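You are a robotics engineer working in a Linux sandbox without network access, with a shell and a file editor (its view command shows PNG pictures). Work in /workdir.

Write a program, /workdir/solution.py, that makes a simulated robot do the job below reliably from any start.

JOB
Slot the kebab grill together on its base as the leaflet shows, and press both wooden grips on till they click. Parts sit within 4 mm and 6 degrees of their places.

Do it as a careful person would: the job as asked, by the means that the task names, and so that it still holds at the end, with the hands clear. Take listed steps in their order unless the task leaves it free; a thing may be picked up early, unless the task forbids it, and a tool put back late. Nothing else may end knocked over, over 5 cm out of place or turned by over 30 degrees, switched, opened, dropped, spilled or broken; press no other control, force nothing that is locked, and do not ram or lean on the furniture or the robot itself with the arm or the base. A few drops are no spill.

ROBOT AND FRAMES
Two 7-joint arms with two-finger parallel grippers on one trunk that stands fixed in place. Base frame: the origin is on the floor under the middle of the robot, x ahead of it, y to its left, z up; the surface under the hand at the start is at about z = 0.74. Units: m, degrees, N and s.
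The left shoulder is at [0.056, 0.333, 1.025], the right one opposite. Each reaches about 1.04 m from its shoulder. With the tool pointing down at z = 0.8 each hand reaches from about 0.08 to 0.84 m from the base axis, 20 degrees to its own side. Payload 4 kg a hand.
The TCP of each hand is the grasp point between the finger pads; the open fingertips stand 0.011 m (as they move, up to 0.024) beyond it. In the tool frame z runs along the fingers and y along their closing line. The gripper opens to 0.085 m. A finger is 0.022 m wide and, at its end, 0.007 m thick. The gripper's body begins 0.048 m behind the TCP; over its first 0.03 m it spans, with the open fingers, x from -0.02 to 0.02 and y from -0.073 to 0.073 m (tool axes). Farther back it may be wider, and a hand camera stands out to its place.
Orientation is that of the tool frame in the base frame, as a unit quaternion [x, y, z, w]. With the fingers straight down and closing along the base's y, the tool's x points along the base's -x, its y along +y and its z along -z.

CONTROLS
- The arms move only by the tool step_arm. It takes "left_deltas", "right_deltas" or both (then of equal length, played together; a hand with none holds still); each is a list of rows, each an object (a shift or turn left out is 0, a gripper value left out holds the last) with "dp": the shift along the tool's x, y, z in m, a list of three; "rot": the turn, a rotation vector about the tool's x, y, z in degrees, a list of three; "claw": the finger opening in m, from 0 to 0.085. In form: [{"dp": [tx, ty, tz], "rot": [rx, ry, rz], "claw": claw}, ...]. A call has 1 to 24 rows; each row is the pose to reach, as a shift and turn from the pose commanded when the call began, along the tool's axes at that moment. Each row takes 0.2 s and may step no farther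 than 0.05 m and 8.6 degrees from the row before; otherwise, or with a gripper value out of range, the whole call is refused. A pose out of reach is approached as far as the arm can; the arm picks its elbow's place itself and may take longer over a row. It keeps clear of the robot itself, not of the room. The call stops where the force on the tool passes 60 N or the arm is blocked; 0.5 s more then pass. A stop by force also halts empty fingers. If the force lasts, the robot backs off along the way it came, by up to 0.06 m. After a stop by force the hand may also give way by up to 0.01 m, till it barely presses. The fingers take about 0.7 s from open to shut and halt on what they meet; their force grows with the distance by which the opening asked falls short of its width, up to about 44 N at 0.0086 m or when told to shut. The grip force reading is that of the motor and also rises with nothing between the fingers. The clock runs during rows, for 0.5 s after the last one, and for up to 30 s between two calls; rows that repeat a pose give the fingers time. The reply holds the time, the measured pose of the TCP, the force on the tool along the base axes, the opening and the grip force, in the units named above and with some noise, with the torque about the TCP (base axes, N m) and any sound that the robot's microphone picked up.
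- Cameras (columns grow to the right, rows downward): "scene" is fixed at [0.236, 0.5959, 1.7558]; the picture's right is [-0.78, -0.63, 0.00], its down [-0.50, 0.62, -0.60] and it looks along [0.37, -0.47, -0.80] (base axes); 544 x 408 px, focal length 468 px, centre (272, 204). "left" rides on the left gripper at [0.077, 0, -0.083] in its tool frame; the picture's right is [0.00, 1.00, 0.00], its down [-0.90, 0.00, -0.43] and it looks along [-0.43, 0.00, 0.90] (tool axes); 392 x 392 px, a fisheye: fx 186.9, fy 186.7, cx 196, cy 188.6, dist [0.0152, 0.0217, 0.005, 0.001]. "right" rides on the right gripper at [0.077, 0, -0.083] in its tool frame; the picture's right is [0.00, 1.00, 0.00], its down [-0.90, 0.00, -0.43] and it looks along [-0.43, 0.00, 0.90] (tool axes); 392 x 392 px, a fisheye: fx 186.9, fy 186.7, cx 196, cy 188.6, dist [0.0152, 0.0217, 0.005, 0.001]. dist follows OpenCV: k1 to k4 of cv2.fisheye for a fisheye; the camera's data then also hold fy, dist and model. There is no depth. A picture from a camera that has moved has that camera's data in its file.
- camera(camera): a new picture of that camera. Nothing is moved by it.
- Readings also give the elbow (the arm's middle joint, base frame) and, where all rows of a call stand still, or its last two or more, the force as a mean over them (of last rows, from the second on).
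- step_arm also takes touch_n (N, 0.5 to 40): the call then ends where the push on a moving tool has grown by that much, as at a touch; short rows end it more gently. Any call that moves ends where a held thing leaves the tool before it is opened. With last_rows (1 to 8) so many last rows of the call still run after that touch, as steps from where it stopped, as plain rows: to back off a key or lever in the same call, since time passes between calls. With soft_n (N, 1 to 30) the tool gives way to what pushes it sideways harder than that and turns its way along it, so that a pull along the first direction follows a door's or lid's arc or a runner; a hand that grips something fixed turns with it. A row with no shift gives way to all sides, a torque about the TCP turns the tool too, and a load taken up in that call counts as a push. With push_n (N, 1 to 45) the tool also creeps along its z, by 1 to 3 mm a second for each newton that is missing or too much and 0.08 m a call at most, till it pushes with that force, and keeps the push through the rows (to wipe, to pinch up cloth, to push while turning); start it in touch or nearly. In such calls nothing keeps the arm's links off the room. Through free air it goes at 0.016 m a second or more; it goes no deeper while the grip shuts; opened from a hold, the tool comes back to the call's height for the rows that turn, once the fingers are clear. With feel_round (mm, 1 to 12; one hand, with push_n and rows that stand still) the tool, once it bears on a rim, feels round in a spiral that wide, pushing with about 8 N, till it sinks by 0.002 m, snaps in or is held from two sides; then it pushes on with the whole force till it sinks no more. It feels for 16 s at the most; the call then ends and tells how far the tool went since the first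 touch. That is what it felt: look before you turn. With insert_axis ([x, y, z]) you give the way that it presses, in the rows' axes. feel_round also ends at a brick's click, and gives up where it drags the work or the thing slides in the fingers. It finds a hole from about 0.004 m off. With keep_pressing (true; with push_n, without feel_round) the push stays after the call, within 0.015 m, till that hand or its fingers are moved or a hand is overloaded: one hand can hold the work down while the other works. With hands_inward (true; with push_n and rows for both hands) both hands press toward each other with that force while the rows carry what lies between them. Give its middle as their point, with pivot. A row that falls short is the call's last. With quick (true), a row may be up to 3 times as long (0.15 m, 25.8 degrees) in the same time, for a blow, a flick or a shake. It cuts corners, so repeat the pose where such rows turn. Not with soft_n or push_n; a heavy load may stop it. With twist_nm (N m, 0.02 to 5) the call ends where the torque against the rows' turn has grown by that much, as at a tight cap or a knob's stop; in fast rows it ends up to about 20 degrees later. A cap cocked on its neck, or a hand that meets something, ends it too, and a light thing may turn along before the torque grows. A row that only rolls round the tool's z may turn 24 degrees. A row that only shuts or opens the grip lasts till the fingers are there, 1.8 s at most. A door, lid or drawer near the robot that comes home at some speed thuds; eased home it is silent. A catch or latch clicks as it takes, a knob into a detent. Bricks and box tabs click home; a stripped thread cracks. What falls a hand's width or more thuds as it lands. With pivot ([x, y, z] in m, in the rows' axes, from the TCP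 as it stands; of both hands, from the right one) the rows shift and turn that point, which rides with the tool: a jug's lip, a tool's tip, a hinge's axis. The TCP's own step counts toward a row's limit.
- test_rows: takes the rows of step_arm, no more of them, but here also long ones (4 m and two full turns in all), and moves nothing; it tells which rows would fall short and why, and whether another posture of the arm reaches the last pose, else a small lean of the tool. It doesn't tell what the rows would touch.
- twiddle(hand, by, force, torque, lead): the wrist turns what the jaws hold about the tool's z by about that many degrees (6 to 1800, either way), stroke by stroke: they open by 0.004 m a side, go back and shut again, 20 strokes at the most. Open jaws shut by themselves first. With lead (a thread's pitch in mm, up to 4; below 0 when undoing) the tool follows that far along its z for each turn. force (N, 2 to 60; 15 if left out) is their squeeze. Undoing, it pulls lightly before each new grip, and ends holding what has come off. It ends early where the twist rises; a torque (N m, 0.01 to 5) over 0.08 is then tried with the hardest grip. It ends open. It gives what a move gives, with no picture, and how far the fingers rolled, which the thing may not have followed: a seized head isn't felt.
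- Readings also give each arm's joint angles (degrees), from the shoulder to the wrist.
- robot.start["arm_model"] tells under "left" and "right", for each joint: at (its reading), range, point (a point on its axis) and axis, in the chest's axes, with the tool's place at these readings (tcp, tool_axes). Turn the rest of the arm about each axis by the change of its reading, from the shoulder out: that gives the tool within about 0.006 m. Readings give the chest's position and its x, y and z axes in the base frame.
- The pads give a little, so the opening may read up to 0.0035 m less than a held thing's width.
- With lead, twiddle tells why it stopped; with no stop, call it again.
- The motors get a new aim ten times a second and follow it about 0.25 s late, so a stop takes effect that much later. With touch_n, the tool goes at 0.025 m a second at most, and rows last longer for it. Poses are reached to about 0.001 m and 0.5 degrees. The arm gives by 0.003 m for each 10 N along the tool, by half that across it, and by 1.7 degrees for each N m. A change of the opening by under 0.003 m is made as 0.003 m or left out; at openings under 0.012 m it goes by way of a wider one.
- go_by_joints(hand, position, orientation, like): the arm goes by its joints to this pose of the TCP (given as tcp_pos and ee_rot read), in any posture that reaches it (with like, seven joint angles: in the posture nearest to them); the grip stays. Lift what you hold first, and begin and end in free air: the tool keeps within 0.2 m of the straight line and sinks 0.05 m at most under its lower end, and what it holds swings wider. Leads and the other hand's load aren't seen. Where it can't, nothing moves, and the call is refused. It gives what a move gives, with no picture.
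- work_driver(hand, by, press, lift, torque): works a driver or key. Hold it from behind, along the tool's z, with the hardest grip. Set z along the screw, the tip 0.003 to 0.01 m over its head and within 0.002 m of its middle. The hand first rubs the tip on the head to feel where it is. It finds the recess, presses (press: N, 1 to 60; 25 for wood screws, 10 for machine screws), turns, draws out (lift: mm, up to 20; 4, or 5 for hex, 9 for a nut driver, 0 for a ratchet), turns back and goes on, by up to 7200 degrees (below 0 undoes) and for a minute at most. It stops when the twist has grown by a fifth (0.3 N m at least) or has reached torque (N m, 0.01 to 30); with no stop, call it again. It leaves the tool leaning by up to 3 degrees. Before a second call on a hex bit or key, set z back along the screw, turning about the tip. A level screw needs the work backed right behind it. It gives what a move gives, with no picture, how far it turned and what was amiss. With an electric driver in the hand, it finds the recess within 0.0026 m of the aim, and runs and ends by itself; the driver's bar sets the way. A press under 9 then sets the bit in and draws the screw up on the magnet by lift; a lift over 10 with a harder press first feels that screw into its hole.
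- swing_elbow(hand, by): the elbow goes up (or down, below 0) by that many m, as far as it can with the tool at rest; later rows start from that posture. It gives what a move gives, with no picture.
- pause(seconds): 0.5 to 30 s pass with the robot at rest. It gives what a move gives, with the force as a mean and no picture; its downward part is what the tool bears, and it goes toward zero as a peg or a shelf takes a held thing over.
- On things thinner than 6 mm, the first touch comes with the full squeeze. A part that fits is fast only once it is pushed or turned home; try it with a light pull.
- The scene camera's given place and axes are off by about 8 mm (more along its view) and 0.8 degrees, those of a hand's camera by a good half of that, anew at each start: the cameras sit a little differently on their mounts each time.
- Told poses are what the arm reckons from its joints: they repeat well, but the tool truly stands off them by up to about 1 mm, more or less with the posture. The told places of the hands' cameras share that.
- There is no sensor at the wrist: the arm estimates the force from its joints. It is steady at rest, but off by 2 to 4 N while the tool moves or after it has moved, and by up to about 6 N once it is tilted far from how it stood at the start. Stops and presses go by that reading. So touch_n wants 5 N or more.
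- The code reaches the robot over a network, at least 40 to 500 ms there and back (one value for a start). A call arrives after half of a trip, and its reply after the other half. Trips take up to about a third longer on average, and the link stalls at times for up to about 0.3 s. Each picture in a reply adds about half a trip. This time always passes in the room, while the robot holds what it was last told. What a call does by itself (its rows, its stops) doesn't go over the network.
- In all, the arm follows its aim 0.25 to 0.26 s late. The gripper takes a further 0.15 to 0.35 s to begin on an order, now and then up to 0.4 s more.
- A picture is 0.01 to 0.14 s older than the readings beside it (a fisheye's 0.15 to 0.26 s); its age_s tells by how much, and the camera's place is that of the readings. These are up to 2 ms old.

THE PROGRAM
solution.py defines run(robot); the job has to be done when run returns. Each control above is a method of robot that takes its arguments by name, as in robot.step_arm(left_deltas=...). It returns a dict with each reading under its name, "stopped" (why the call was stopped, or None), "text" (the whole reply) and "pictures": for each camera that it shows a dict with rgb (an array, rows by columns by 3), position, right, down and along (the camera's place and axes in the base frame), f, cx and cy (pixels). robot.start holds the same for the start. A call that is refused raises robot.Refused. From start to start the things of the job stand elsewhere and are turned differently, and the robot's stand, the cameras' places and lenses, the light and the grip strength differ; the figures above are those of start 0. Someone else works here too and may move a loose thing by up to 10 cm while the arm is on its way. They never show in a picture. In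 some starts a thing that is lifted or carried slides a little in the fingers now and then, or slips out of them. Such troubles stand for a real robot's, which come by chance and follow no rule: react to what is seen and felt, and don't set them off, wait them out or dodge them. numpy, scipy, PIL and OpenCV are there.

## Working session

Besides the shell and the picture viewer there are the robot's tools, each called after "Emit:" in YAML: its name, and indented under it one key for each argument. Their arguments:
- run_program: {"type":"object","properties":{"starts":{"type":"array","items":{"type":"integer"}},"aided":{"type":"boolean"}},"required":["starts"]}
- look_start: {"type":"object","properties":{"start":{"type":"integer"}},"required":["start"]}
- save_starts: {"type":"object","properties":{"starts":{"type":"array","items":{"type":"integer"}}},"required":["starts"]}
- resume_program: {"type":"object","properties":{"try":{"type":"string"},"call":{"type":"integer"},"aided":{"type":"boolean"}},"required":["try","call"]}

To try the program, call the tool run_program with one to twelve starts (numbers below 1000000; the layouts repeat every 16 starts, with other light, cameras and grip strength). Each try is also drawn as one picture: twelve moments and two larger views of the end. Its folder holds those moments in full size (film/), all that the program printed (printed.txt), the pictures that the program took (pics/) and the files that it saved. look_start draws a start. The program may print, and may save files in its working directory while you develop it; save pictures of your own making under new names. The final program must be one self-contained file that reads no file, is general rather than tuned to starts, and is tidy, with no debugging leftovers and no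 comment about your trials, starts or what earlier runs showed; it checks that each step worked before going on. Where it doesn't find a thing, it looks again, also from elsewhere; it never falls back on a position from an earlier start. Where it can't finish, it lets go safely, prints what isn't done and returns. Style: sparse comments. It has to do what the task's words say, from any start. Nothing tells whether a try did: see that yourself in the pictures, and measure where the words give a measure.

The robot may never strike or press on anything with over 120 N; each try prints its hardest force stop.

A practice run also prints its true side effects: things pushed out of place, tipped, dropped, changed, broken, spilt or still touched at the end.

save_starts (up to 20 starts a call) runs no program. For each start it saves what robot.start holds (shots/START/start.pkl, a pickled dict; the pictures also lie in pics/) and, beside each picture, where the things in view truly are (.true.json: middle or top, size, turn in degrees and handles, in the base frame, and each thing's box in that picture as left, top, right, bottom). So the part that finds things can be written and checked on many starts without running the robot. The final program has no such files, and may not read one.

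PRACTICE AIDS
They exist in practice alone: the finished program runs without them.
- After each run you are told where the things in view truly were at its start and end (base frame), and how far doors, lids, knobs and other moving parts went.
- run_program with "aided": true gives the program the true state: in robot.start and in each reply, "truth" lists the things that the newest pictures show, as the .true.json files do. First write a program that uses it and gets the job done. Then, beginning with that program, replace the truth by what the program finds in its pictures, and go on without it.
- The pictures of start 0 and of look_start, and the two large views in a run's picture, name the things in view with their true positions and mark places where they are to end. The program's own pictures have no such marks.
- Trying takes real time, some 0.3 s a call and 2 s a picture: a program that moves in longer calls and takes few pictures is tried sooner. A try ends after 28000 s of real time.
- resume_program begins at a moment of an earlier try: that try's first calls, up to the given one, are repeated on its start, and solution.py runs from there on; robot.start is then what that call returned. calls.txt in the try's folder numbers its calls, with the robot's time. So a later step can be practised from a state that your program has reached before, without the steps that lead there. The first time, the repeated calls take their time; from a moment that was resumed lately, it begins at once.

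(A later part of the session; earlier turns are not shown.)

```bash
cd /workdir; cat src/g_job.py; cat dev/z_log.py
```

```text
# The job

def holds(height, leans):
    """Tool poses on a part, each with its cost: the pads' middle stays at one spot as the tool leans."""
    return [(lean / 20, Pose([-0.012 * math.sin(math.radians(lean)), 0, height], aim(0, lean))) for lean in leans]


def table_hold(gap, lean, at_least=0.0):
    """The TCP's height at which the fingertips just clear the table."""
    a = math.radians(lean)
    return max(fingertip(gap) * math.cos(a) + 0.011 * abs(math.sin(a)) + 0.002, at_least)


class Handling:
    """How a part is taken and fitted. Lengths in mm; mouths are the heights over its place where it can catch."""

    def __init__(self, holds, width, opening, hover, mouths, nudges, slide):
        self.holds, self.width, self.opening = holds, width * MM, opening * MM
        self.hover, self.mouths, self.nudges, self.slide = hover * MM, mouths, nudges, slide


CROSS = [(1, 0), (-1, 0), (0, 1), (0, -1)]
PLATE_SLIDE = 4, 0.3, 4, 0.25, 3, 0.2
HANDLING = {
    END: Handling(holds(0.134, range(0, 41, 10)), 3, 28, 38, (24, 18), [(1.3, 0), (-1.3, 0), (2.6, 0), (-2.6, 0)],
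                  PLATE_SLIDE),
    SIDE: Handling(holds(0.064, range(0, 36, 7)), 3, 28, 86, (74, 40, 34), [(0, 1), (0, -1), (1.5, 0), (-1.5, 0)],
                   PLATE_SLIDE),
    COAL: Handling(holds(0.036, range(0, 31, 10)), 3, 30, 116, (107, 77), 2 * np.array(CROSS), (4, 0.5, 3, 0.7, 3, 0.5)),
    GRID: Handling([(abs(x) / 12 + abs(y) / 40, Pose([x * MM, y * MM, 0.0208], aim(0)))
                    for x in (0, -18, 18, -34, 34) for y in (0, -26.5, 26.5, -53, 53)],
                   56.5, 70, 44, (34,), 3 * np.array(CROSS), (2, 0.7, 0.8, 0.6, 0.6, 0.5)),
    GRIP: Handling([(cost, Pose(at(tool.t, table_hold(0.022, lean, 0.027)), tool.R))
                    for lean in range(0, 51, 10) for cost, tool in holds(0, [lean])],
                   22, 46, 24, (15,), 0.8 * np.array(CROSS), (1, 0.3, 0.8, 0.5, 0.6, 0.3))}
DRAG_HOLDS = {BASE: ([flat(x * MM, y * MM, 0.042) for x in range(-80, 81, 20) for y in (-88.4, 88.4)] +
                     [flat(x * MM, y * MM, 0.042, 90) for x in (-148.5, 148.5) for y in (-20, 0, 20)], 0.003, 0.024),
              GRID: ([flat(x * MM, 0, 0.04, 90) for x in (-76.6, 76.6)], 0.013, 0.035)}
TURNS = Pose(), HALF_TURN


class Way:
    """One way to take a part: the arm, the part's pose in the tool and the fingers' openings."""

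    def __init__(self, cost, arm, part, tool, width, opening):
        self.cost, self.arm, self.part, self.width, self.opening = cost, arm, part, width, opening
        self.held = tool.inv() * part.pose

    def tool(self, pose=None):
        return (pose or self.part.pose) * self.held.inv()


def cheapest(options):
    return min((option for option in options if option[0] < math.inf), key=lambda option: option[0], default=None)


def footing(part):
    """The frame in which a part's holds are given; a grip is taken from above however it lies."""
    return flat(*centre(part)[:2], TABLE, part.pose.yaw) if part.shape is GRIP else part.pose


class Job(Bench):
    def ways(self, part, holds=None, width=None, opening=None, obstacles=None):
        handling = HANDLING.get(part.shape)
        width = width or (0.026 if part.shape is GRIP and 45 < part.pose.tilt < 135 else handling.width)
        opening = opening or handling.opening
        obstacles = self.besides(part) if obstacles is None else obstacles
        for (cost, hold), turn in itertools.product(holds or handling.holds, TURNS):
            tool = footing(part) * turn * hold
            strains = [arm.strain(tool, tool.shifted(0.025 * Z)) for arm in self.arms]
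            if min(strains) < math.inf:
                clear = hand_room(tool, opening, obstacles)
                for arm, strain in zip(self.arms, strains):
                    if clear > 0.003 and strain < math.inf:
                        yield Way(cost + strain + max(0.015 - clear, 0) * 100, arm, part, tool, width, opening)

    def fitting(self, ways, place):
        """Cost, way and half turn that bring a part to this pose most easily."""
        return cheapest((way.cost + way.arm.strain(seat, seat.shifted(HANDLING[way.part.shape].hover * Z)), way, turn)
                        for way in ways for turn in TURNS for seat in [way.tool(place * turn)])

    def take(self, part, choose):
        """Looks at the part from above and again from close by, then grips it in the way that choose picks."""
        for _ in range(4):
            way = choose()
            arm, tool = way.arm, way.tool()
            self.other(arm).travel(self.other(arm).home)
            lookouts = [Pose(at(tool(y * Y), CLEAR + 0.05), tool.R) for y in (-0.11, 0.11)]
            arm.travel(min(lookouts, key=lambda pose: abs(norm(arm.stretch(pose)) - 0.5)), claw=way.opening, exact=True)
            views = [self.look(arm)]
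            self.locate(part, views)
            way = choose()
            if way.arm is not arm:
                continue
            rise = part.pose(part.shape.corners)[:, 2].max() + 0.045 - way.tool().t[2]
            arm.travel(way.tool().shifted(rise * Z), claw=way.opening, exact=True)
            views.append(self.look(arm))
            seen = part.pose
            if self.track(part, views[1:]) < 0.55 or not part.pose.near(seen, 0.008, 4):
                part.chain[0].renew(seen)
                continue
            self.track(part, views)
            if part.shape is GRIP:
                seen = part.pose
                part.chain[0].renew(rolled_right(views, part, self.besides(part)).pose)
                if not part.pose.near(seen, 0.01, 20):
                    return None
            tool = way.tool()
            arm.go(tool.shifted(rise * Z), exact=True)
            arm.move(tool.shifted(0.003 * Z), step=0.005, touch_n=9)
            if arm.pose.t[2] > tool.t[2] + 0.006:
                arm.go(tool.shifted(rise * Z))
                continue
            arm.go(tool, exact=True)
            arm.claw(max(way.width - 0.009, 0))
            if abs(arm.gap - way.width) < min(way.width - 0.001, 0.0035):
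                return way
            arm.claw(way.opening)
            arm.go(tool.shifted(rise * Z))
        raise Trouble(f'the {part.shape.name} could not be gripped')

    def carry(self, way, goal, **options):
        arm, part = way.arm, way.part
        hang = arm.pose.t[2] - (arm.pose * way.held)(part.shape.corners)[:, 2].min()
        if part in self.loose:
            self.loose.remove(part)
            arm.go(arm.pose.shifted(0.025 * Z), step=0.008)
        arm.travel(goal, height=max(CLEAR + hang, CLEAR + 0.04), step=0.03, **options)
        if arm.gap < way.width - min(way.width - 0.001, 0.005):
            raise Trouble(f'the {part.shape.name} was lost on the way')

    def vantage(self, way, seat, hover):
        """Where the free hand sees the held part and its place side on, clear of the working arm."""
        watcher, pose = self.other(way.arm), seat * way.held
        target = (hover * way.held)(way.part.shape.middle) / 2 + pose(way.part.shape.middle) / 2
        worker = np.concatenate([way.arm.outline(tool) for tool in (seat, hover)])
        options = []
        for bearing, distance, side in itertools.product(range(0, 360, 10), (0.16, 0.2, 0.24), (-90, 90)):
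            out = rz(bearing) @ X
            R = rv(np.cross(Z, out) * 20) @ aim(bearing + side)
            tool = Pose(at(target + distance * out + 0.04 * rz(bearing - side) @ X, CLEAR + 0.04), R)
            cost = watcher.strain(tool) + 4 * abs(out @ pose.R[:, 0]) + 15 * distance + max(out[0], 0) * 4
            if cost < math.inf:
                clear = norm(watcher.outline(tool)[:, None] - worker, axis=2).min()
                options.append((cost + max(0.17 - clear, 0) * 100 if clear > 0.135 else math.inf, tool))
        return cheapest(options)[1]

    def aimed_place(self, shape, place):
        """Where a part has to go as the parts under it really stand."""
        nominal = self.base.pose * place
        if shape is END:
            return nominal
        ends = [self.fitted[socket] for socket in PLACES[END]]
        height = {SIDE: 0.1, COAL: 0.11, GRID: 0.07, GRIP: 0.15}[shape] * Z
        a, b = (end.pose(height) for end in ends)
        ideal_a, ideal_b = ((self.base.pose * socket)(height) for socket in PLACES[END])
        if shape is GRIP:
            end = ends[PLACES[GRIP].index(place)]
            return flat(*end.pose(height)[:2], nominal.t[2], end.pose.yaw)
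        middle = (ideal_a + ideal_b) / 2
        return flat(*((a + b) / 2)[:2], 0, wrap(heading(b - a) - heading(ideal_b - ideal_a))) * nominal.shifted(-at(middle, 0))

    def gauge(self, way, place, turn):
        """Sees the held part and the grill from both hands; gives the tool pose at which the part is home."""
        arm, shape = way.arm, way.part.shape
        views = [self.look(arm), self.look(self.other(arm))]
        views[1].tool.renew(views[1].tool.pose, (1.5, 1.5, 1.5, 0.3, 0.3, 0.3))
        if self.track(self.base, views, reaches=(8, 5, 3)) < 0.5:
            self.locate(self.base, views)
        tries = []
        for slid in [Pose()] + [Pose([x, 0, z], rv(pitch * Y)) for x, z, pitch in
                                [(0, -0.01, 0), (0.012, 0, 0), (-0.012, 0, 0), (0, 0, 7), (0, 0, -7)]]:
            pivot = Pose(way.held.inv().t)
            part = Body(shape, views[0].tool, Link(way.held * pivot * slid, HANDLING[shape].slide), Link(pivot.inv()))
            refit(views, [part], self.besides(), reaches=(8, 5, 3, 2))
            part.rating = part.score - 0.15 * bool(tries)
            tries.append(part)
            if part.score > 0.8:
                break
        part = max(tries, key=lambda body: body.rating)
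        self.base.chain[0].renew(self.base.pose, slack_on_floor(self.base.pose, 4, 2))
        fit(views, [part, *self.grill], self.loose, reaches=(4, 2.5, 2))
        way.held = views[0].tool.pose.inv() * part.pose
        return arm.pose * views[0].tool.pose.inv() * way.tool(self.aimed_place(shape, place) * turn)

    def lower(self, way, seat):
        """Feels the part down into its place in small steps; where it catches, tries again a little aside."""
        arm, handling = way.arm, HANDLING[way.part.shape]
        axes = (seat * way.held).R
        marks = {h + k for h in handling.mouths for k in (1, -1, -3, -5)} | {6, 3, 0}
        marks |= {h for h in range(12, handling.mouths[0], 8) if min(abs(h - m) for m in marks) > 2}
        height = handling.mouths[0] + 3
        arm.go(seat.shifted((height + 2) * MM * Z), step=0.01, exact=True)
        arm.shift(-2 * MM * Z)
        free, nudges, aside = arm.push, iter(handling.nudges), np.zeros(3)
        for mark in sorted(marks, reverse=True):
            arm.shift((mark - height) * MM * Z)
            while arm.push - free > 3:
                if mark <= 6:
                    return True
                arm.shift((height + 2 - mark) * MM * Z)
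                nudge = next(nudges, None)
                if nudge is None:
                    return False
                arm.shift(axes @ at(nudge, 0) * MM - aside)
                aside = axes @ at(nudge, 0) * MM
                arm.shift(-2 * MM * Z)
                arm.shift((mark - height) * MM * Z)
            height = mark
        return True

    def press(self, arm, limit):
        """Pushes straight down, harder and harder, till the grip clicks."""
        start, free, arm.heard = arm.pose, arm.push, ''
        for _ in range(30):
            if 'snap' in arm.heard or arm.push - free > limit or arm.pose.t[2] < start.t[2] - 0.008:
                break
            arm.shift(at(0.5 * (start.t - arm.pose.t), -0.002))
        arm.shift(max(arm.push - free, 0) * 0.0004 * Z)
        return 'snap' in arm.heard

    def choose(self, part, place):
        option = self.fitting(self.ways(part), self.base.pose * place)
        if not option:
            raise Trouble(f'the {part.shape.name} is out of reach')
        return option[1]

    def install(self, part, place):
        shape, handling = part.shape, HANDLING[part.shape]
        way = self.take(part, lambda: self.choose(part, place))
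        if not way:
            return
        arm, watcher, up = way.arm, self.other(way.arm), handling.hover * Z
        _, _, turn = self.fitting([way], self.base.pose * place)
        seat = way.tool(self.base.pose * place * turn)
        self.carry(way, seat.shifted(up), exact=True)
        watcher.travel(self.vantage(way, seat, seat.shifted(up)), claw=0.0, exact=True)
        for _ in range(4):
            for _ in range(3):
                seat = self.gauge(way, place, turn)
                if seat.shifted(up).near(arm.pose, 0.005, 1.5):
                    break
                arm.go(seat.shifted(up), step=0.01, exact=True)
            if self.lower(way, seat):
                break
            arm.go(seat.shifted(up), step=0.005, exact=True)
        else:
            raise Trouble(f'the {shape.name} does not go in')
        clicked = shape is not GRIP or self.press(arm, 30)
        arm.claw(way.width + 0.014)
        arm.go(Pose(at(arm.pose.t, CLEAR + 0.04), arm.pose.R), step=0.02, exact=True)
        self.fitted[place] = Body(shape, self.base.chain[0], Link(place, PLAY[shape]))
        self.track(self.base, [self.look(arm), self.look(watcher)])
        watcher.travel(watcher.home)
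        if not clicked:
            self.click(place)

    def click(self, place):
        """Presses a grip home with shut fingers."""
        top = self.fitted[place].pose(0.026 * Z)
        options = []
        for arm, head, lean in itertools.product(self.arms, range(0, 360, 15), (0, 15, 30, 45)):
            R = aim(head, lean)
            tool = Pose(top - R @ [-0.011 * (lean > 0), 0, fingertip(0)], R)
            options.append((arm.strain(tool, tool.shifted(0.02 * Z)) + lean / 10, arm, tool))
        _, arm, tool = cheapest(options)
        self.other(arm).travel(self.other(arm).home)
        arm.travel(tool.shifted(0.02 * Z), claw=0.0, exact=True)
        arm.go(tool.shifted(0.003 * Z), step=0.01, exact=True)
        clicked = self.press(arm, 50)
        arm.go(tool.shifted(0.04 * Z))
        if not clicked:
            raise Trouble('a grip did not click')

    def spots(self, grip, obstacles, yaws=range(0, 360, 30)):
        """Free poses for a grip on the table as it is turned now, the roomiest and nearest first."""
        found = []
        for point in lattice(np.arange(0.3, 0.72, 0.025), np.arange(-0.5, 0.35, 0.025)):
            if cv2.pointPolygonTest(self.ground, tuple(point), True) > 0.02:
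                clear = room(at(point, TABLE + 0.02)[None], obstacles)
                if clear > 0.03:
                    found.append((0.3 * norm(point - centre(grip)[:2]) - 3 * min(clear, 0.12), *point))
        for _, x, y in sorted(found):
            for yaw in yaws:
                pose = flat(x, y, TABLE, yaw) * footing(grip).inv() * grip.pose
                if room(pose(GRIP.footprint), obstacles) > 0.018:
< truncated lines 287-315 >
...pose):
        arm = way.arm
        arm.move(way.tool(pose), step=0.003, touch_n=7)
        arm.claw(way.opening)
        arm.go(arm.pose.shifted(0.04 * Z), step=0.02)
        way.part.chain[0].renew(pose)
        self.loose.append(way.part)

    def rolling(self, grip, obstacles):
        """A way to take a grip by its ends and give it a quarter turn toward upright."""
        options = []
        for head in (grip.pose.yaw + 90, grip.pose.yaw - 90):
            forward = rz(head) @ X
            if forward @ grip.pose.R[:, 2] < -0.5:
                continue
            middle, turn = centre(grip), rv(90 * np.cross(forward, Z))
            tool = Pose(at(middle + 0.006 * forward, TABLE + table_hold(0.076, 25)), aim(head, -25))
            R = turn @ grip.pose.R
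            goal = Pose(at(middle - R @ GRIP.middle, TABLE - (GRIP.corners @ R[2]).min()), R)
            for arm in self.arms:
                way = Way(0, arm, grip, tool, 0.076, 0.085)
                way.goal = goal
                cost = arm.strain(tool, way.tool(goal), way.tool(goal).shifted(0.04 * Z))
                if cost < 2 and min(hand_room(t, 0.085, obstacles) for t in (tool, way.tool(goal))) > 0.03:
                    options.append((cost, way))
        return options and cheapest(options)[1]

    def roll(self, grip):
        def choose():
            way = self.rolling(grip, self.besides(grip))
            if not way:
                raise Trouble('there is no room to turn the grip')
            return way

        way = self.take(grip, choose)
        if way:
            goal = Pose(way.goal.t, way.goal.R)
            self.loose.remove(grip)
            way.arm.go(way.arm.pose.shifted(0.03 * Z), way.tool(goal).shifted(0.03 * Z), way.tool(goal).shifted(0.01 * Z), step=0.02)
            self.put_down(way, goal)

    def ready_grip(self, grip, place):
        """One step toward having the grip upright where an arm can take it on to its tongue."""
        around = self.besides(grip)

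        def fits(body):
            option = self.fitting(self.ways(body, obstacles=around), self.base.pose * place)
            return option and option[0] < 7

        if grip.pose.tilt < 45:
            return fits(grip) or self.shift(grip, fits)
        if self.rolling(grip, around):
            return self.roll(grip)
        return self.shift(grip, lambda spot: (way := self.rolling(spot, around)) and way.arm.strain(way.tool(way.goal)) < 0.8)

    def worst_strain(self, base, ways):
        """The strain of the hardest step that is left, were the base at this pose."""
        worst = 0.0
        for shape, options in ways.items():
            table = [[(self.fitting(part, base * place) or [math.inf])[0] for place in self.vacant(shape)] for part in options]
            worst = max(worst, min(max((row[k] for k, row in enumerate(rows)), default=0) for rows in itertools.permutations(table)))
            if worst == math.inf:
                break
        return worst

    def base_goal(self):
        """The nearest pose of the base at which all places are in easy reach."""
        ways = {shape: [list(self.ways(part, obstacles=[])) for part in self.loose if part.shape is shape]
                for shape in (GRID, END, SIDE, COAL)}
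        grip = fixed(GRIP, Pose())
        ways[GRIP] = [[Way(cost, self.arms[1], grip, hold, 0, 0) for cost, hold in HANDLING[GRIP].holds]] * len(self.vacant(GRIP))
        for options in ways.values():
            for part in options:
                least = min((way.cost for way in part), default=0)
                for way in part:
                    way.cost = 0.5 * (way.cost - least)
        around = [body for body in self.besides(*self.grill) if body.shape is not GRIP]
        return self.nearer(self.base, lambda pose: self.worst_strain(pose, ways), around)

    def nearer(self, part, strain, around):
        """If the strain is too much where the part lies, the nearest free pose at which it is not."""
        options = [(strain(part.pose) - 0.7, None)]
        for d in sorted(lattice(np.arange(-0.2, 0.021, 0.01), np.arange(-0.1, 0.101, 0.01), [0]), key=norm):
            if options[-1][0] < 2.2 + 10 * norm(d):
                break
            goal = part.pose.shifted(d)
            if norm(d) > 0.015 and room(goal(part.shape.footprint), around) > 0.012:
                options.append((strain(goal) + 10 * norm(d), goal))
        return (cheapest(options) or [None, None])[1]

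    def drag(self, part, goal):
        """Slides the base or the grid over the table, pinching it where the pull passes near its middle."""
        spots, width, opening = DRAG_HOLDS[part.shape]

        def choose():
            pull = (goal.t - before.t) / norm(goal.t - before.t)
            options = []
            for spot in spots:
                lever = part.pose.R @ spot.t
                for way in self.ways(part, [(cost, spot * hold) for cost, hold in holds(0, (0, 15, 30, 45))], width, opening):
                    options.append((way.cost + way.arm.strain(way.tool(goal)) + 60 * abs(np.cross(lever, pull)[2])
                                    + (lever @ pull < 0), way))
            if not cheapest(options):
                raise Trouble(f'the {part.shape.name} is out of reach')
            return cheapest(options)[1]

        before = part.pose
        way = self.take(part, choose)
        arm = way.arm
        if before.near(part.pose, 0.01, 3):
            arm.go(arm.pose.shifted(at(goal.t - before.t, 0)), step=0.008)
            part.chain[0].renew(part.pose.shifted(at(goal.t - before.t, 0)))
        arm.claw(way.opening)
        arm.go(Pose(at(arm.pose.t, CLEAR + 0.05), arm.pose.R), exact=True)
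        self.locate(part, [self.look(arm)])

    def make_room(self):
        """One step toward having the base in reach and no grip in its way; true once that is so."""
        goal = self.base_goal()
        way = np.linspace(self.base.pose.t, (goal or self.base.pose).t, 4)
        swept = [fixed(BASE, Pose(t, self.base.pose.R)) for t in way]
        built = [fixed(shape, swept[-1].pose * place) for shape in PLACES for place in PLACES[shape]]

        def clear(grip):
            return room(grip.pose(GRIP.footprint), swept) > (0.015 if goal else 0) and \
                any(way.cost < 2.5 for way in self.ways(grip, obstacles=[swept[-1], *built, *self.furniture]))

        for grip in self.loose:
            if grip.shape is GRIP and not clear(grip):
                return self.shift(grip, clear, swept + built)
        return not goal or self.drag(self.base, goal)

    def step(self):
        """Does the next thing that is needed; true when the grill is complete."""
        shape = next((shape for shape in PLACES if self.vacant(shape)), None)
        if not shape:
            return True
        if not self.fitted and not self.make_room():
            return False
        parts, places = [part for part in self.loose if part.shape is shape], self.vacant(shape)
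        if shape is GRIP:
            part = min(parts, key=lambda grip: (grip.pose.tilt > 45, norm(centre(grip) - self.arms[1].shoulder)))
            if not self.ready_grip(part, places[0]):
                return False
        else:
            goal = shape is GRID and self.nearer(parts[0], lambda pose: min(
                [way.cost for way in self.ways(fixed(GRID, pose), obstacles=[])] + [math.inf]), self.besides(parts[0]))
            if goal:
                return self.drag(parts[0], goal)

            def worst(order):
                return max((self.fitting(self.ways(part), self.base.pose * place) or [math.inf])[0]
                           for part, place in zip(order, places))
            part = min(itertools.permutations(parts), key=worst)[0]
        self.install(part, places[0])


def run(robot):
    job = Job(robot)
    for arm in job.arms:
        arm.unwind()
    job.survey()
    for _ in range(40):
        if job.step():
            break
    for arm in job.arms:
        arm.travel(arm.home)


# ---- development logging ----
import pickle as _pk, traceback as _tb, time as _time
np.set_printoptions(suppress=True, linewidth=220, precision=4)
_S = {'shots': [], 'log': open('log.txt', 'w'), 'job': None, 'truth': [], 'depth': 0, 'events': []}
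_NAMES = {'grill base': BASE, 'grill end plate': END, 'grill side plate': SIDE, 'charcoal plate': COAL, 'wire grid': GRID, 'wooden grip': GRIP}
def _now(): return _S['job'].arms[0].readings['time'] if _S['job'] else 0
def L(*a):
    print('%6.1f' % _now(), ' ' * _S['depth'], *a, file=_S['log'], flush=True)
def _err(body):
    T = [t for t in _S['truth'] if _NAMES.get(t['name']) is body.shape]
    if not T: return ''
    t = min(T, key=lambda t: norm(centre(body) - t['centre']))
    return 'err %s t%.0f/%.0f' % (((centre(body) - t['centre']) * 1000).round(1), t['tilt'], body.pose.tilt)
def _show(x):
    if isinstance(x, Body): return '%s%s y%.0f' % (x.shape.name[:4], centre(x).round(3), x.pose.yaw)
    if isinstance(x, Way): return '%s %s lean%.0f c%.1f' % (x.arm.name, x.part.shape.name[:4], angle(x.tool().R[:, 2], -Z), x.cost)
    if isinstance(x, Pose): return 'P%s y%.0f' % (x.t.round(3), x.yaw)
    if isinstance(x, (bool, np.bool_, type(None))): return str(x)
    if isinstance(x, float): return '%.2f' % x
    return ''
def _wrap(cls, name, after=None, quiet=False):
    if not hasattr(cls, name): return
    f = getattr(cls, name)
    def g(self, *a, **k):
        if not quiet: L('>' + name, *[_show(x) for x in a])
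        _S['depth'] += 1; t0 = _time.process_time()
        try: r = f(self, *a, **k)
        except Trouble as e:
            L('TROUBLE in', name, e); raise
        finally: _S['depth'] -= 1
        if after: after(self, r, *a)
        elif r is not None: L('<' + name, _show(r), 'cpu %.0f' % (_time.process_time() - t0))
        return r
    setattr(cls, name, g)
_call = Arm.call
def _logged_call(self, control, **k):
    try: return _call(self, control, **k)
    finally:
        extra = [l for l in self.readings['text'].split('\n') if l and not l.startswith(('time', 'left', 'right', 'chest'))]
        if extra: L('  *', self.name, self.pose.t, 'F', self.read('ft_force'), 'gap', self.gap, [e[:160] for e in extra], self.read('joint angles').round())
Arm.call = _logged_call
_follow = Arm.follow
def _logged_follow(self, poses, *a, **k):
    p0 = self.pose; r = _follow(self, poses, *a, **k)
    if not r and 'touch_n' not in k: L('  * SHORT', self.name, 'from', p0.t, 'to', poses[-1].t, poses[-1].R[:, 2].round(2), 'at', self.pose.t, self.pose.R[:, 2].round(2), 'off %.1f' % norm(rotvec(self.pose.R.T @ poses[-1].R)), len(poses), self.read('joint angles').round(), self.posture(poses[-1]).round())
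    return r
Arm.follow = _logged_follow
def _look(self, arm):
    rep = self.robot.camera(camera=arm.name); d = dict(rep['pictures'][arm.name])
    d.update(cam=arm.name, truth=rep.get('truth'), tag='%.0f' % _now(), mount=(arm.mount.pose.t, arm.mount.pose.R),
             state={k: v for k, v in arm.readings.items() if k not in ('arm_model', 'pictures', 'text', 'truth')},
             bodies=[(b.shape.name, b.pose.t, b.pose.R) for b in self.besides()])
    if _S['shots'] and _S['shots'][-1]['tag'] == d['tag']: _S['truth'] = _S['truth'] + (d['truth'] or [])
    else: _S['truth'] = d['truth'] or []
    _S['shots'].append(d)
    v = View(d, arm.mount, [(a.pose, a.gap) for a in (arm, self.other(arm))]); v.n = len(_S['shots']) - 1
    return v
Bench.look = _look
_fit = fit
def fit(views, bodies, *a, **k):
    _fit(views, bodies, *a, **k); _S['last'] = bodies
    for v in views:
        _S['shots'][v.n]['fit'] = ((v.pose.t, v.pose.R), [(b.shape.name, b.pose.t, b.pose.R) for b in bodies])
def _scores(bs): return ' '.join('%s %.2f/%d' % (b.shape.name[:4], b.score, b.seen) for b in bs)
def _after_gauge(self, seat, way, place, turn):
    d = way.arm.pose * way.held; g = seat * way.held; slid = way.first.inv() * way.held if hasattr(way, 'first') else Pose()
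    L('gauge #%d' % (len(_S['shots']) - 2), 'off', ((d.inv() * g).t * 1000).round(1), rotvec(d.R.T @ g.R).round(2), 'slid', (slid.t * 1000).round(1), rotvec(slid.R).round(1), _scores(_S['last']), _err(_S['last'][0]))
def _after_take(self, way, *a):
    if way: way.first = way.held; L('<take', _show(way), 'gap', way.arm.gap, 'force', way.arm.read('grip_force'), 'span %.3f' % norm(way.arm.stretch(way.arm.pose)), way.arm.read('joint angles').round())
    else: L('<take none')
def _after_track(self, r, part, views, *a):
    L('track', [v.n for v in views][:3], _show(part), _scores(_S['last']), _err(part),
      *(['play'] + [(b.chain[1].x * b.chain[1].sigma * [1e3, 1e3, 1e3, 1, 1, 1]).round(1) for b in list(self.fitted.values())[-2:]] if part is self.base else []))
def _after_survey(self, r):
    _S['truth'] = [t for d in _S['shots'][-8:] for t in d['truth'] or []]
    for b in self.grill + self.loose: L('  ', _show(b), '%.2f' % b.score, _err(b))
_shift = Arm.shift
def _logged_shift(self, d):
    p = self.pose.t; _shift(self, d)
    _S.setdefault('steps', []).append('%.1f:%.1f%s' % ((self.pose.t[2] - 0.74) * 1000, self.push, '' if norm(d[:2]) < 5e-4 else '~'))
Arm.shift = _logged_shift
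def _after_steps(self, r, *a):
    L('steps', r, ' '.join(_S.pop('steps', [])), *(['seat %.1f' % ((a[1].t[2] - 0.74) * 1000), 'F', a[0].arm.read('ft_force')] if len(a) > 1 and isinstance(a[1], Pose) else []))
_wrap(Bench, 'survey', _after_survey); _wrap(Bench, 'track', _after_track, True); _wrap(Bench, 'find', lambda s, r, sh, *a: L('find', sh.name, r and (_show(r), round(r.rating, 2), _err(r))), True)
_wrap(Job, 'take', _after_take, True); _wrap(Job, 'gauge', _after_gauge, True); _wrap(Job, 'lower', _after_steps, True); _wrap(Job, 'press', _after_steps, True)
for _n in ('base_goal', 'vantage'): _wrap(Job, _n, None, True)
for _n in 'install click shift roll drag recover stand_up'.split(): _wrap(Job, _n)
_rolled = rolled_right
def rolled_right(views, grip, others):
    b = _rolled(views, grip, others); L('rolled', 'cap', b.pose.R[:, 2].round(2), 'rating %.2f' % b.rating, [(t['yaw'], t['tilt']) for t in _S['truth'] if t['name'] == 'wooden grip' and norm(centre(b) - t['centre']) < .02][:1]); return b
_init = Bench.__init__
def _logged_init(self, robot): _init(self, robot); _S['job'] = self
Bench.__init__ = _logged_init
_run = run
def run(robot):
    try: _run(robot)
    except Exception:
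        L(' < '.join(l.strip() for l in _tb.format_exc().splitlines()[::-1] if l.startswith('    ') and '^' not in l and '~' not in l and 'try:' not in l)[:500], _tb.format_exc().splitlines()[-1]); print(_tb.format_exc().splitlines()[-1])
        if 'slipped' in _tb.format_exc() or 'lost' in _tb.format_exc():
            for a in _S['job'].arms: a.go(Pose(at(a.pose.t, max(a.pose.t[2], 1.05)), a.pose.R))
            _S['job'].tour()
        robot.pause(seconds=1); rep = robot.camera(camera='scene'); L([(t['name'], t['centre'], t['yaw'], t['tilt']) for t in rep.get('truth') or []])
    finally: _pk.dump(_S['shots'], open('shots.pkl', 'wb'))
```

```bash
cd /workdir; sed -n 275,320p src/g_job.py; cat dev/util.py dev/t13.py dev/t9.py dev/gset.py dev/ov.py dev/mont.py dev/slid.py; ls runs | tail -30
```

```text
    def spots(self, grip, obstacles, yaws=range(0, 360, 30)):
        """Free poses for a grip on the table as it is turned now, the roomiest and nearest first."""
        found = []
        for point in lattice(np.arange(0.3, 0.72, 0.025), np.arange(-0.5, 0.35, 0.025)):
            if cv2.pointPolygonTest(self.ground, tuple(point), True) > 0.02:
                clear = room(at(point, TABLE + 0.02)[None], obstacles)
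                if clear > 0.03:
                    found.append((0.3 * norm(point - centre(grip)[:2]) - 3 * min(clear, 0.12), *point))
        for _, x, y in sorted(found):
            for yaw in yaws:
                pose = flat(x, y, TABLE, yaw) * footing(grip).inv() * grip.pose
                if room(pose(GRIP.footprint), obstacles) > 0.018:
                    yield fixed(GRIP, pose)

    def setting(self, grip, wanted, obstacles):
        """A way to take the grip and a spot that is as wanted, where that arm can put it."""
        ways = sorted(self.ways(grip), key=lambda way: way.cost)
        for spot in self.spots(grip, obstacles) if ways else ():
            able = [way for way in ways[:6] if way.arm.strain(way.tool(spot.pose)) < 1.5]
            if able and wanted(spot):
                for way in able:
                    if hand_room(way.tool(spot.pose), way.opening, self.besides(grip)) > 0.008:
                        way.goal = spot.pose
                        return way

    def shift(self, grip, wanted, obstacles=()):
        """Moves a grip to a spot that is as wanted, else to one that both arms reach."""
        def choose():
            around = [*obstacles, *self.besides(grip)]
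            way = self.setting(grip, wanted, around) or self.setting(
                grip, lambda spot: len({w.arm for w in self.ways(spot, obstacles=around) if w.cost < 1.5}) == 2, around)
            if not way:
                raise Trouble('there is no room to put a grip down')
            return way

        way = self.take(grip, choose)
        if way:
            self.carry(way, way.tool(way.goal).shifted(0.02 * Z))
            self.put_down(way, way.goal)

    def put_down(self, way, pose):
        arm = way.arm
        arm.move(way.tool(pose), step=0.003, touch_n=7)
        arm.claw(way.opening)
        arm.go(arm.pose.shifted(0.04 * Z), step=0.02)
        way.part.chain[0].renew(pose)
import sys,pickle,json,glob,cv2,numpy as np
sys.path.insert(0,'/workdir/dev')
from mont import montage
np.set_printoptions(suppress=True,linewidth=200,precision=4)
def load_src(names='abc'):
    g={}
    for f in sorted(glob.glob('/workdir/src/*.py')):
        if f.split('/')[-1][0] in names: exec(compile(open(f).read(),f,'exec'),g)
    return g
globals().update({k:v for k,v in load_src('abcd').items() if not k.startswith('__')})
NAMES={'grill base':BASE,'grill end plate':END,'grill side plate':SIDE,'charcoal plate':COAL,'wire grid':GRID,'wooden grip':GRIP}
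def true_pose(t):
    sh=NAMES[t['name']]; c=np.array(t['centre'])
    if sh is BASE: return flat(c[0],c[1],0.74,t['yaw'])
    R=rz(t['yaw']+(90 if sh in(END,GRID,GRIP) else 0))
    if sh is GRIP and t['tilt']>45: R=rz(t['yaw'])@rv([0,90,0])@rz(90)
    return Pose(c-R@sh.middle,R)
def hands_of(state,cam):
    hs=[cam,'left' if cam=='right' else 'right']
    return [(Pose(state[h+'_tcp_pos'],Rotation.from_quat(state[h+'_ee_rot']).as_matrix()),state[h+'_finger_gap']) for h in hs]
def start_view(k,cam,mount=None):
    d=pickle.load(open(f'/workdir/shots/{k}/start.pkl','rb'))
    v=View(d['pictures'][cam],mount or Link(CAMERA,(3,3,3,.5,.5,.5)),hands_of(d,cam)); v.rgb=d['pictures'][cam]['rgb']
    from lay import things
    v.truth=[t for t in things(k) if t['name'] in NAMES]
    return v
def shot_view(d,mount):
    v=View(d,mount,hands_of(d['state'],d['cam'])); v.rgb=d['rgb']; v.truth=[t for t in (d.get('truth') or []) if t['name'] in NAMES]; return v
def draw(v,bodies,s=3,g=0.7,crop=None):
    im=(255*(v.rgb[:,:,::-1]/255.)**g).astype(np.uint8)
    im=cv2.resize(im,None,fx=s,fy=s,interpolation=cv2.INTER_CUBIC)
    m=cv2.resize(v.clear,None,fx=s,fy=s,interpolation=cv2.INTER_NEAREST).astype(np.uint8)
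    cv2.drawContours(im,cv2.findContours(m,cv2.RETR_LIST,cv2.CHAIN_APPROX_NONE)[0],-1,(255,128,0),1)
    for b in bodies:
        P,uv,n=v.outline(b,bodies)
        if not len(P): continue
        off,st,co=v.find_edges(uv,n,2,b.shape.colour)
        for p,o,a,c in zip(uv,off,st,co):
            u=np.round((p+0.5)*s-0.5).astype(int)
            col=(0,255,255) if c<=0.15 else (0,255,0) if (a>0.045 and abs(o)<1) else (255,0,255)
            cv2.rectangle(im,tuple(map(int,u)),tuple(map(int,u+(s>2))),col,-1)
    return im[:int(300*s)] if crop is None else im[int(crop[2]*s):int(crop[3]*s),int(crop[0]*s):int(crop[1]*s)]
import sys,time; sys.path.insert(0,'/workdir/dev')
from util import *
RESTS = {BASE: [resting(BASE, floor=6.5)], COAL: [resting(COAL)], SIDE: [resting(SIDE, floor=12)],
         END: [resting(END, floor=12)], GRIP: [resting(GRIP, 90)], GRID: [resting(GRID)]}
AREA=(0.26,0.92),(-0.6,0.6)
for r in sys.argv[1:]:
    S=pickle.load(open(r+'/shots.pkl','rb'))
    M={c:Link(CAMERA,(3,3,5,.5,.5,.5)) for c in('left','right')}
    views=[shot_view(d,M[d['cam']]) for d in S[:8]]
    T={(t['name'],tuple(t['centre'])):t for v in views for t in v.truth}.values()
    found=[]; out=[]; t0=time.time()
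    for sh in (BASE,COAL,SIDE,SIDE,END,END,GRIP,GRIP,GRID):
        b=search(views,sh,RESTS[sh],AREA,found)
        if sh is BASE: fit(views,[b],reaches=(10,7,5,3,2))
        e=min(norm(b.pose(sh.middle)-t['centre']) for t in T if NAMES[t['name']] is sh)
        found.append(b); out.append('%s %.2f/%.0f'%(sh.name[:2],b.rating,e*1000))
    print(r[-7:],' '.join(out),'%.0fs'%(time.time()-t0),flush=True)
# offline planning test on true layouts
import sys,pickle,time; sys.path.insert(0,'/workdir'); sys.path.insert(0,'/workdir/dev')
from clean import *
from lay import things
np.set_printoptions(suppress=True,linewidth=200,precision=3)
NAMES={'grill base':BASE,'grill end plate':END,'grill side plate':SIDE,'charcoal plate':COAL,'wire grid':GRID,'wooden grip':GRIP}
def true_pose(t):
    sh=NAMES[t['name']]; c=np.array(t['centre'])
    if sh is BASE: return flat(c[0],c[1],0.74,t['yaw'])
    R=rz(t['yaw']+(90 if sh in(END,GRID,GRIP) else 0))
    if sh is GRIP and t['tilt']>45: R=rz(t['yaw'])@rv([0,90,0])@rz(90)
    return Pose(c-R@sh.middle,R)
class Rb: pass
def make(k):
    r=Rb(); r.start=pickle.load(open(f'/workdir/shots/{k}/start.pkl','rb')); j=Job(r)
    T=[t for t in things(k) if t['name'] in NAMES]
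    if len(T)<9: T=[t for t in things(k+16) if t['name'] in NAMES]
    B=[fixed(NAMES[t['name']],true_pose(t)) for t in T]
    j.base=[b for b in B if b.shape is BASE][0]; j.loose=[b for b in B if b.shape is not BASE]
    plates=[b for b in B if b.shape in(END,SIDE)]; m=np.mean([centre(b) for b in plates],0)
    j.furniture=[fixed(RACK,flat(*m[:2],TABLE,plates[0].pose.yaw))]
    j.ground=cv2.convexHull(np.concatenate([b.pose(b.shape.corners) for b in j.besides()])[:,:2].astype(np.float32))
    return j
def lean(w): return angle(w.tool().R[:,2],-Z)
if __name__=='__main__':
  for k in eval(sys.argv[1]):
    j=make(k); out=['%2d'%k]; t0=time.time()
    def take(part,choose):
        j.way=choose(); return j.way
    def carry(way,goal,**o):
        if way.part in j.loose: j.loose.remove(way.part)
    def put_down(way,pose):
        way.part.chain[0].renew(pose); j.loose.append(way.part); out.append('%s%s%.0f>%s'%('roll' if way.width>.07 else 'sh',way.arm.name[0].upper(),lean(way),centre(way.part)[:2].round(2)))
    def drag(part,goal):
        class Stop(Exception): pass
        def tk(part,choose): w=choose(); out.append('DRAG%s%s%s%.0f'%(part.shape.name[:2],(goal.t-part.pose.t)[:2].round(2),w.arm.name[0].upper(),lean(w))); raise Stop
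        j.take=tk
        try: Job.drag(j,part,goal)
        except Stop: j.take=take
        part.chain[0].renew(goal)
    def install(part,place):
        way=j.choose(part,place); c,_,turn=j.fitting([way],j.base.pose*place); seat=way.tool(j.base.pose*place*turn)
        v=j.vantage(way,seat,seat.shifted(HANDLING[part.shape].hover*Z)); d=v.t-seat.t
        out.append('%s%s%.0f(%.1f;%.0f)'%(part.shape.name[:3],way.arm.name[0].upper(),lean(way),c,abs(wrap(heading(d)-(seat*way.held).yaw-90,180))))
        j.loose.remove(part); j.fitted[place]=Body(part.shape,j.base.chain[0],Link(place))
    j.take,j.carry,j.put_down,j.drag,j.install=take,carry,put_down,drag,install
    for a in j.arms: a.go=lambda *x,**k:None
    try:
        for n in range(25):
            if j.step(): break
    except Exception as e: out.append('FAIL %r'%e)
    print(' '.join(out),'%.0fs'%(time.time()-t0),flush=True)
import sys; sys.path.insert(0,'/workdir/dev')
from util import *
def grip_views(runs,maxd=0.2):
  for r in runs:
    S=pickle.load(open('/workdir/runs/'+r+'/shots.pkl','rb'))
    for i,d in enumerate(S):
      if i<8: continue
      v=None
      for t in d['truth'] or []:
        if t['name']!='wooden grip' or t['centre'][2]>0.76: continue
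        c=np.array(t['centre'])
        if norm(c-d['position'])<maxd:
            v=v or shot_view(d,Link(Pose(*d['mount'])))
            if v.shows(v.project(c)[None])[0]: yield r,i,v,t,S
if __name__=='__main__':
    rows=[]
    for r,i,v,t,S in grip_views(sys.argv[1].split(',')):
        if t['tilt']<45: continue
        p=true_pose(t); b=Body(GRIP,Link(p,slack_on_floor(p,3,2))); refit([v],[b]); p=b.pose
        up=np.sign(p.R[2,1]); x=np.arange(-22,23,2)*MM; zs=np.arange(-2,28.1,0.5)
        prof=[np.median(np.log(sample(v.image,v.project(p(lattice(x,[up*0.011],[z*MM])))[None]).sum(2)+0.05)) for z in zs]
        prof=np.array(prof); k=np.arange(16,45); d=np.minimum(prof[k-4],prof[k+4])-prof[k]
        rows.append(prof); print(r[-3:],i,'%.2f'%b.score,zs[k[d.argmax()]],'%.2f'%d.max(),'capdir',(p.R[:,2]@rz(t['yaw'])@X).round(1),end=' | ')
    print(); print(np.c_[zs,np.mean(rows,0)].round(2).tolist())
import sys; sys.path.insert(0,'/workdir/dev')
from util import *
import glob
# usage: ov.py run "[idx]" [scale] [crop]
run=glob.glob('/workdir/runs/%s*'%sys.argv[1])[0]
S=pickle.load(open(run+'/shots.pkl','rb'))
SH={s.name:s for s in (BASE,END,SIDE,COAL,GRID,GRIP,RACK)}
s=float(sys.argv[3]) if len(sys.argv)>3 else 2
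crop=eval(sys.argv[4]) if len(sys.argv)>4 else None
ims=[]
for i in eval(sys.argv[2]):
    d=S[i]; v=shot_view(d,Link(Pose(*d['mount'])))
    if 'fit' in d:
        v.chain=(Link(Pose(*d['fit'][0])),); bodies=[Body(SH[n],Link(Pose(t,R))) for n,t,R in d['fit'][1]]
    else: bodies=[Body(SH[n],Link(Pose(t,R))) for n,t,R in d['bodies'] if n!='rack']
    ims.append(draw(v,bodies,s=s,crop=crop))
cv2.imwrite('/workdir/v/m.png',montage(ims,min(len(ims),2)))
import sys, cv2, numpy as np, pickle
def montage(ims, cols, scale=1.0):
    h = max(i.shape[0] for i in ims); w = max(i.shape[1] for i in ims)
    ims = [cv2.copyMakeBorder(i, 0, h-i.shape[0], 0, w-i.shape[1], cv2.BORDER_CONSTANT) for i in ims]
    while len(ims) % cols: ims.append(np.zeros_like(ims[0]))
    m = np.vstack([np.hstack(ims[i:i+cols]) for i in range(0, len(ims), cols)])
    return cv2.resize(m, None, fx=scale, fy=scale, interpolation=cv2.INTER_CUBIC) if scale != 1 else m
if __name__ == '__main__':
    S = pickle.load(open(sys.argv[1], 'rb'))
    idx = eval(sys.argv[2]); cols = int(sys.argv[3]); sc = float(sys.argv[4])
    g = float(sys.argv[5]) if len(sys.argv) > 5 else 1
    ims = [(255*(S[i]['rgb'][:, :, ::-1]/255.)**g).astype(np.uint8) for i in idx]
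    cv2.imwrite('/workdir/v/m.png', montage(ims, cols, sc))
import re,sys,glob,numpy as np
n=0
for f in sorted(glob.glob('/workdir/runs/%s_*/log.txt'%sys.argv[1])):
    first=False
    for l in open(f):
        if '<take' in l: first=True
        if 'gauge #' in l:
            v=[np.array(x.split(),float) for x in re.findall(r'\[([^]]*)\]',l)]; n+=first
            if (first and (np.abs(v[2]).max()>3.5 or np.abs(v[3]).max()>1.5)) or (len(v)>4 and np.abs(v[4][:2]).max()>2.2): print(f.split('/')[-2][4:],re.sub(' +',' ',re.sub(r' base \d.* err',' err',l))[:170].strip())
            first=False
        if ' steps ' in l and ('~' in l or 'False' in l): print(f.split('/')[-2][4:],re.sub(' +',' ',l)[:300].strip())
print(n,'carries')
013_start1
014_start0
014_start10
014_start13
014_start14
014_start2
014_start3
014_start4
014_start5
014_start6
014_start7
015_start1
016_start1
016_start10
016_start11
016_start4
016_start7
016_start8
017_start16
017_start17
017_start18
017_start19
017_start20
017_start21
017_start22
017_start25
017_start26
017_start28
017_start29
017_start31
```

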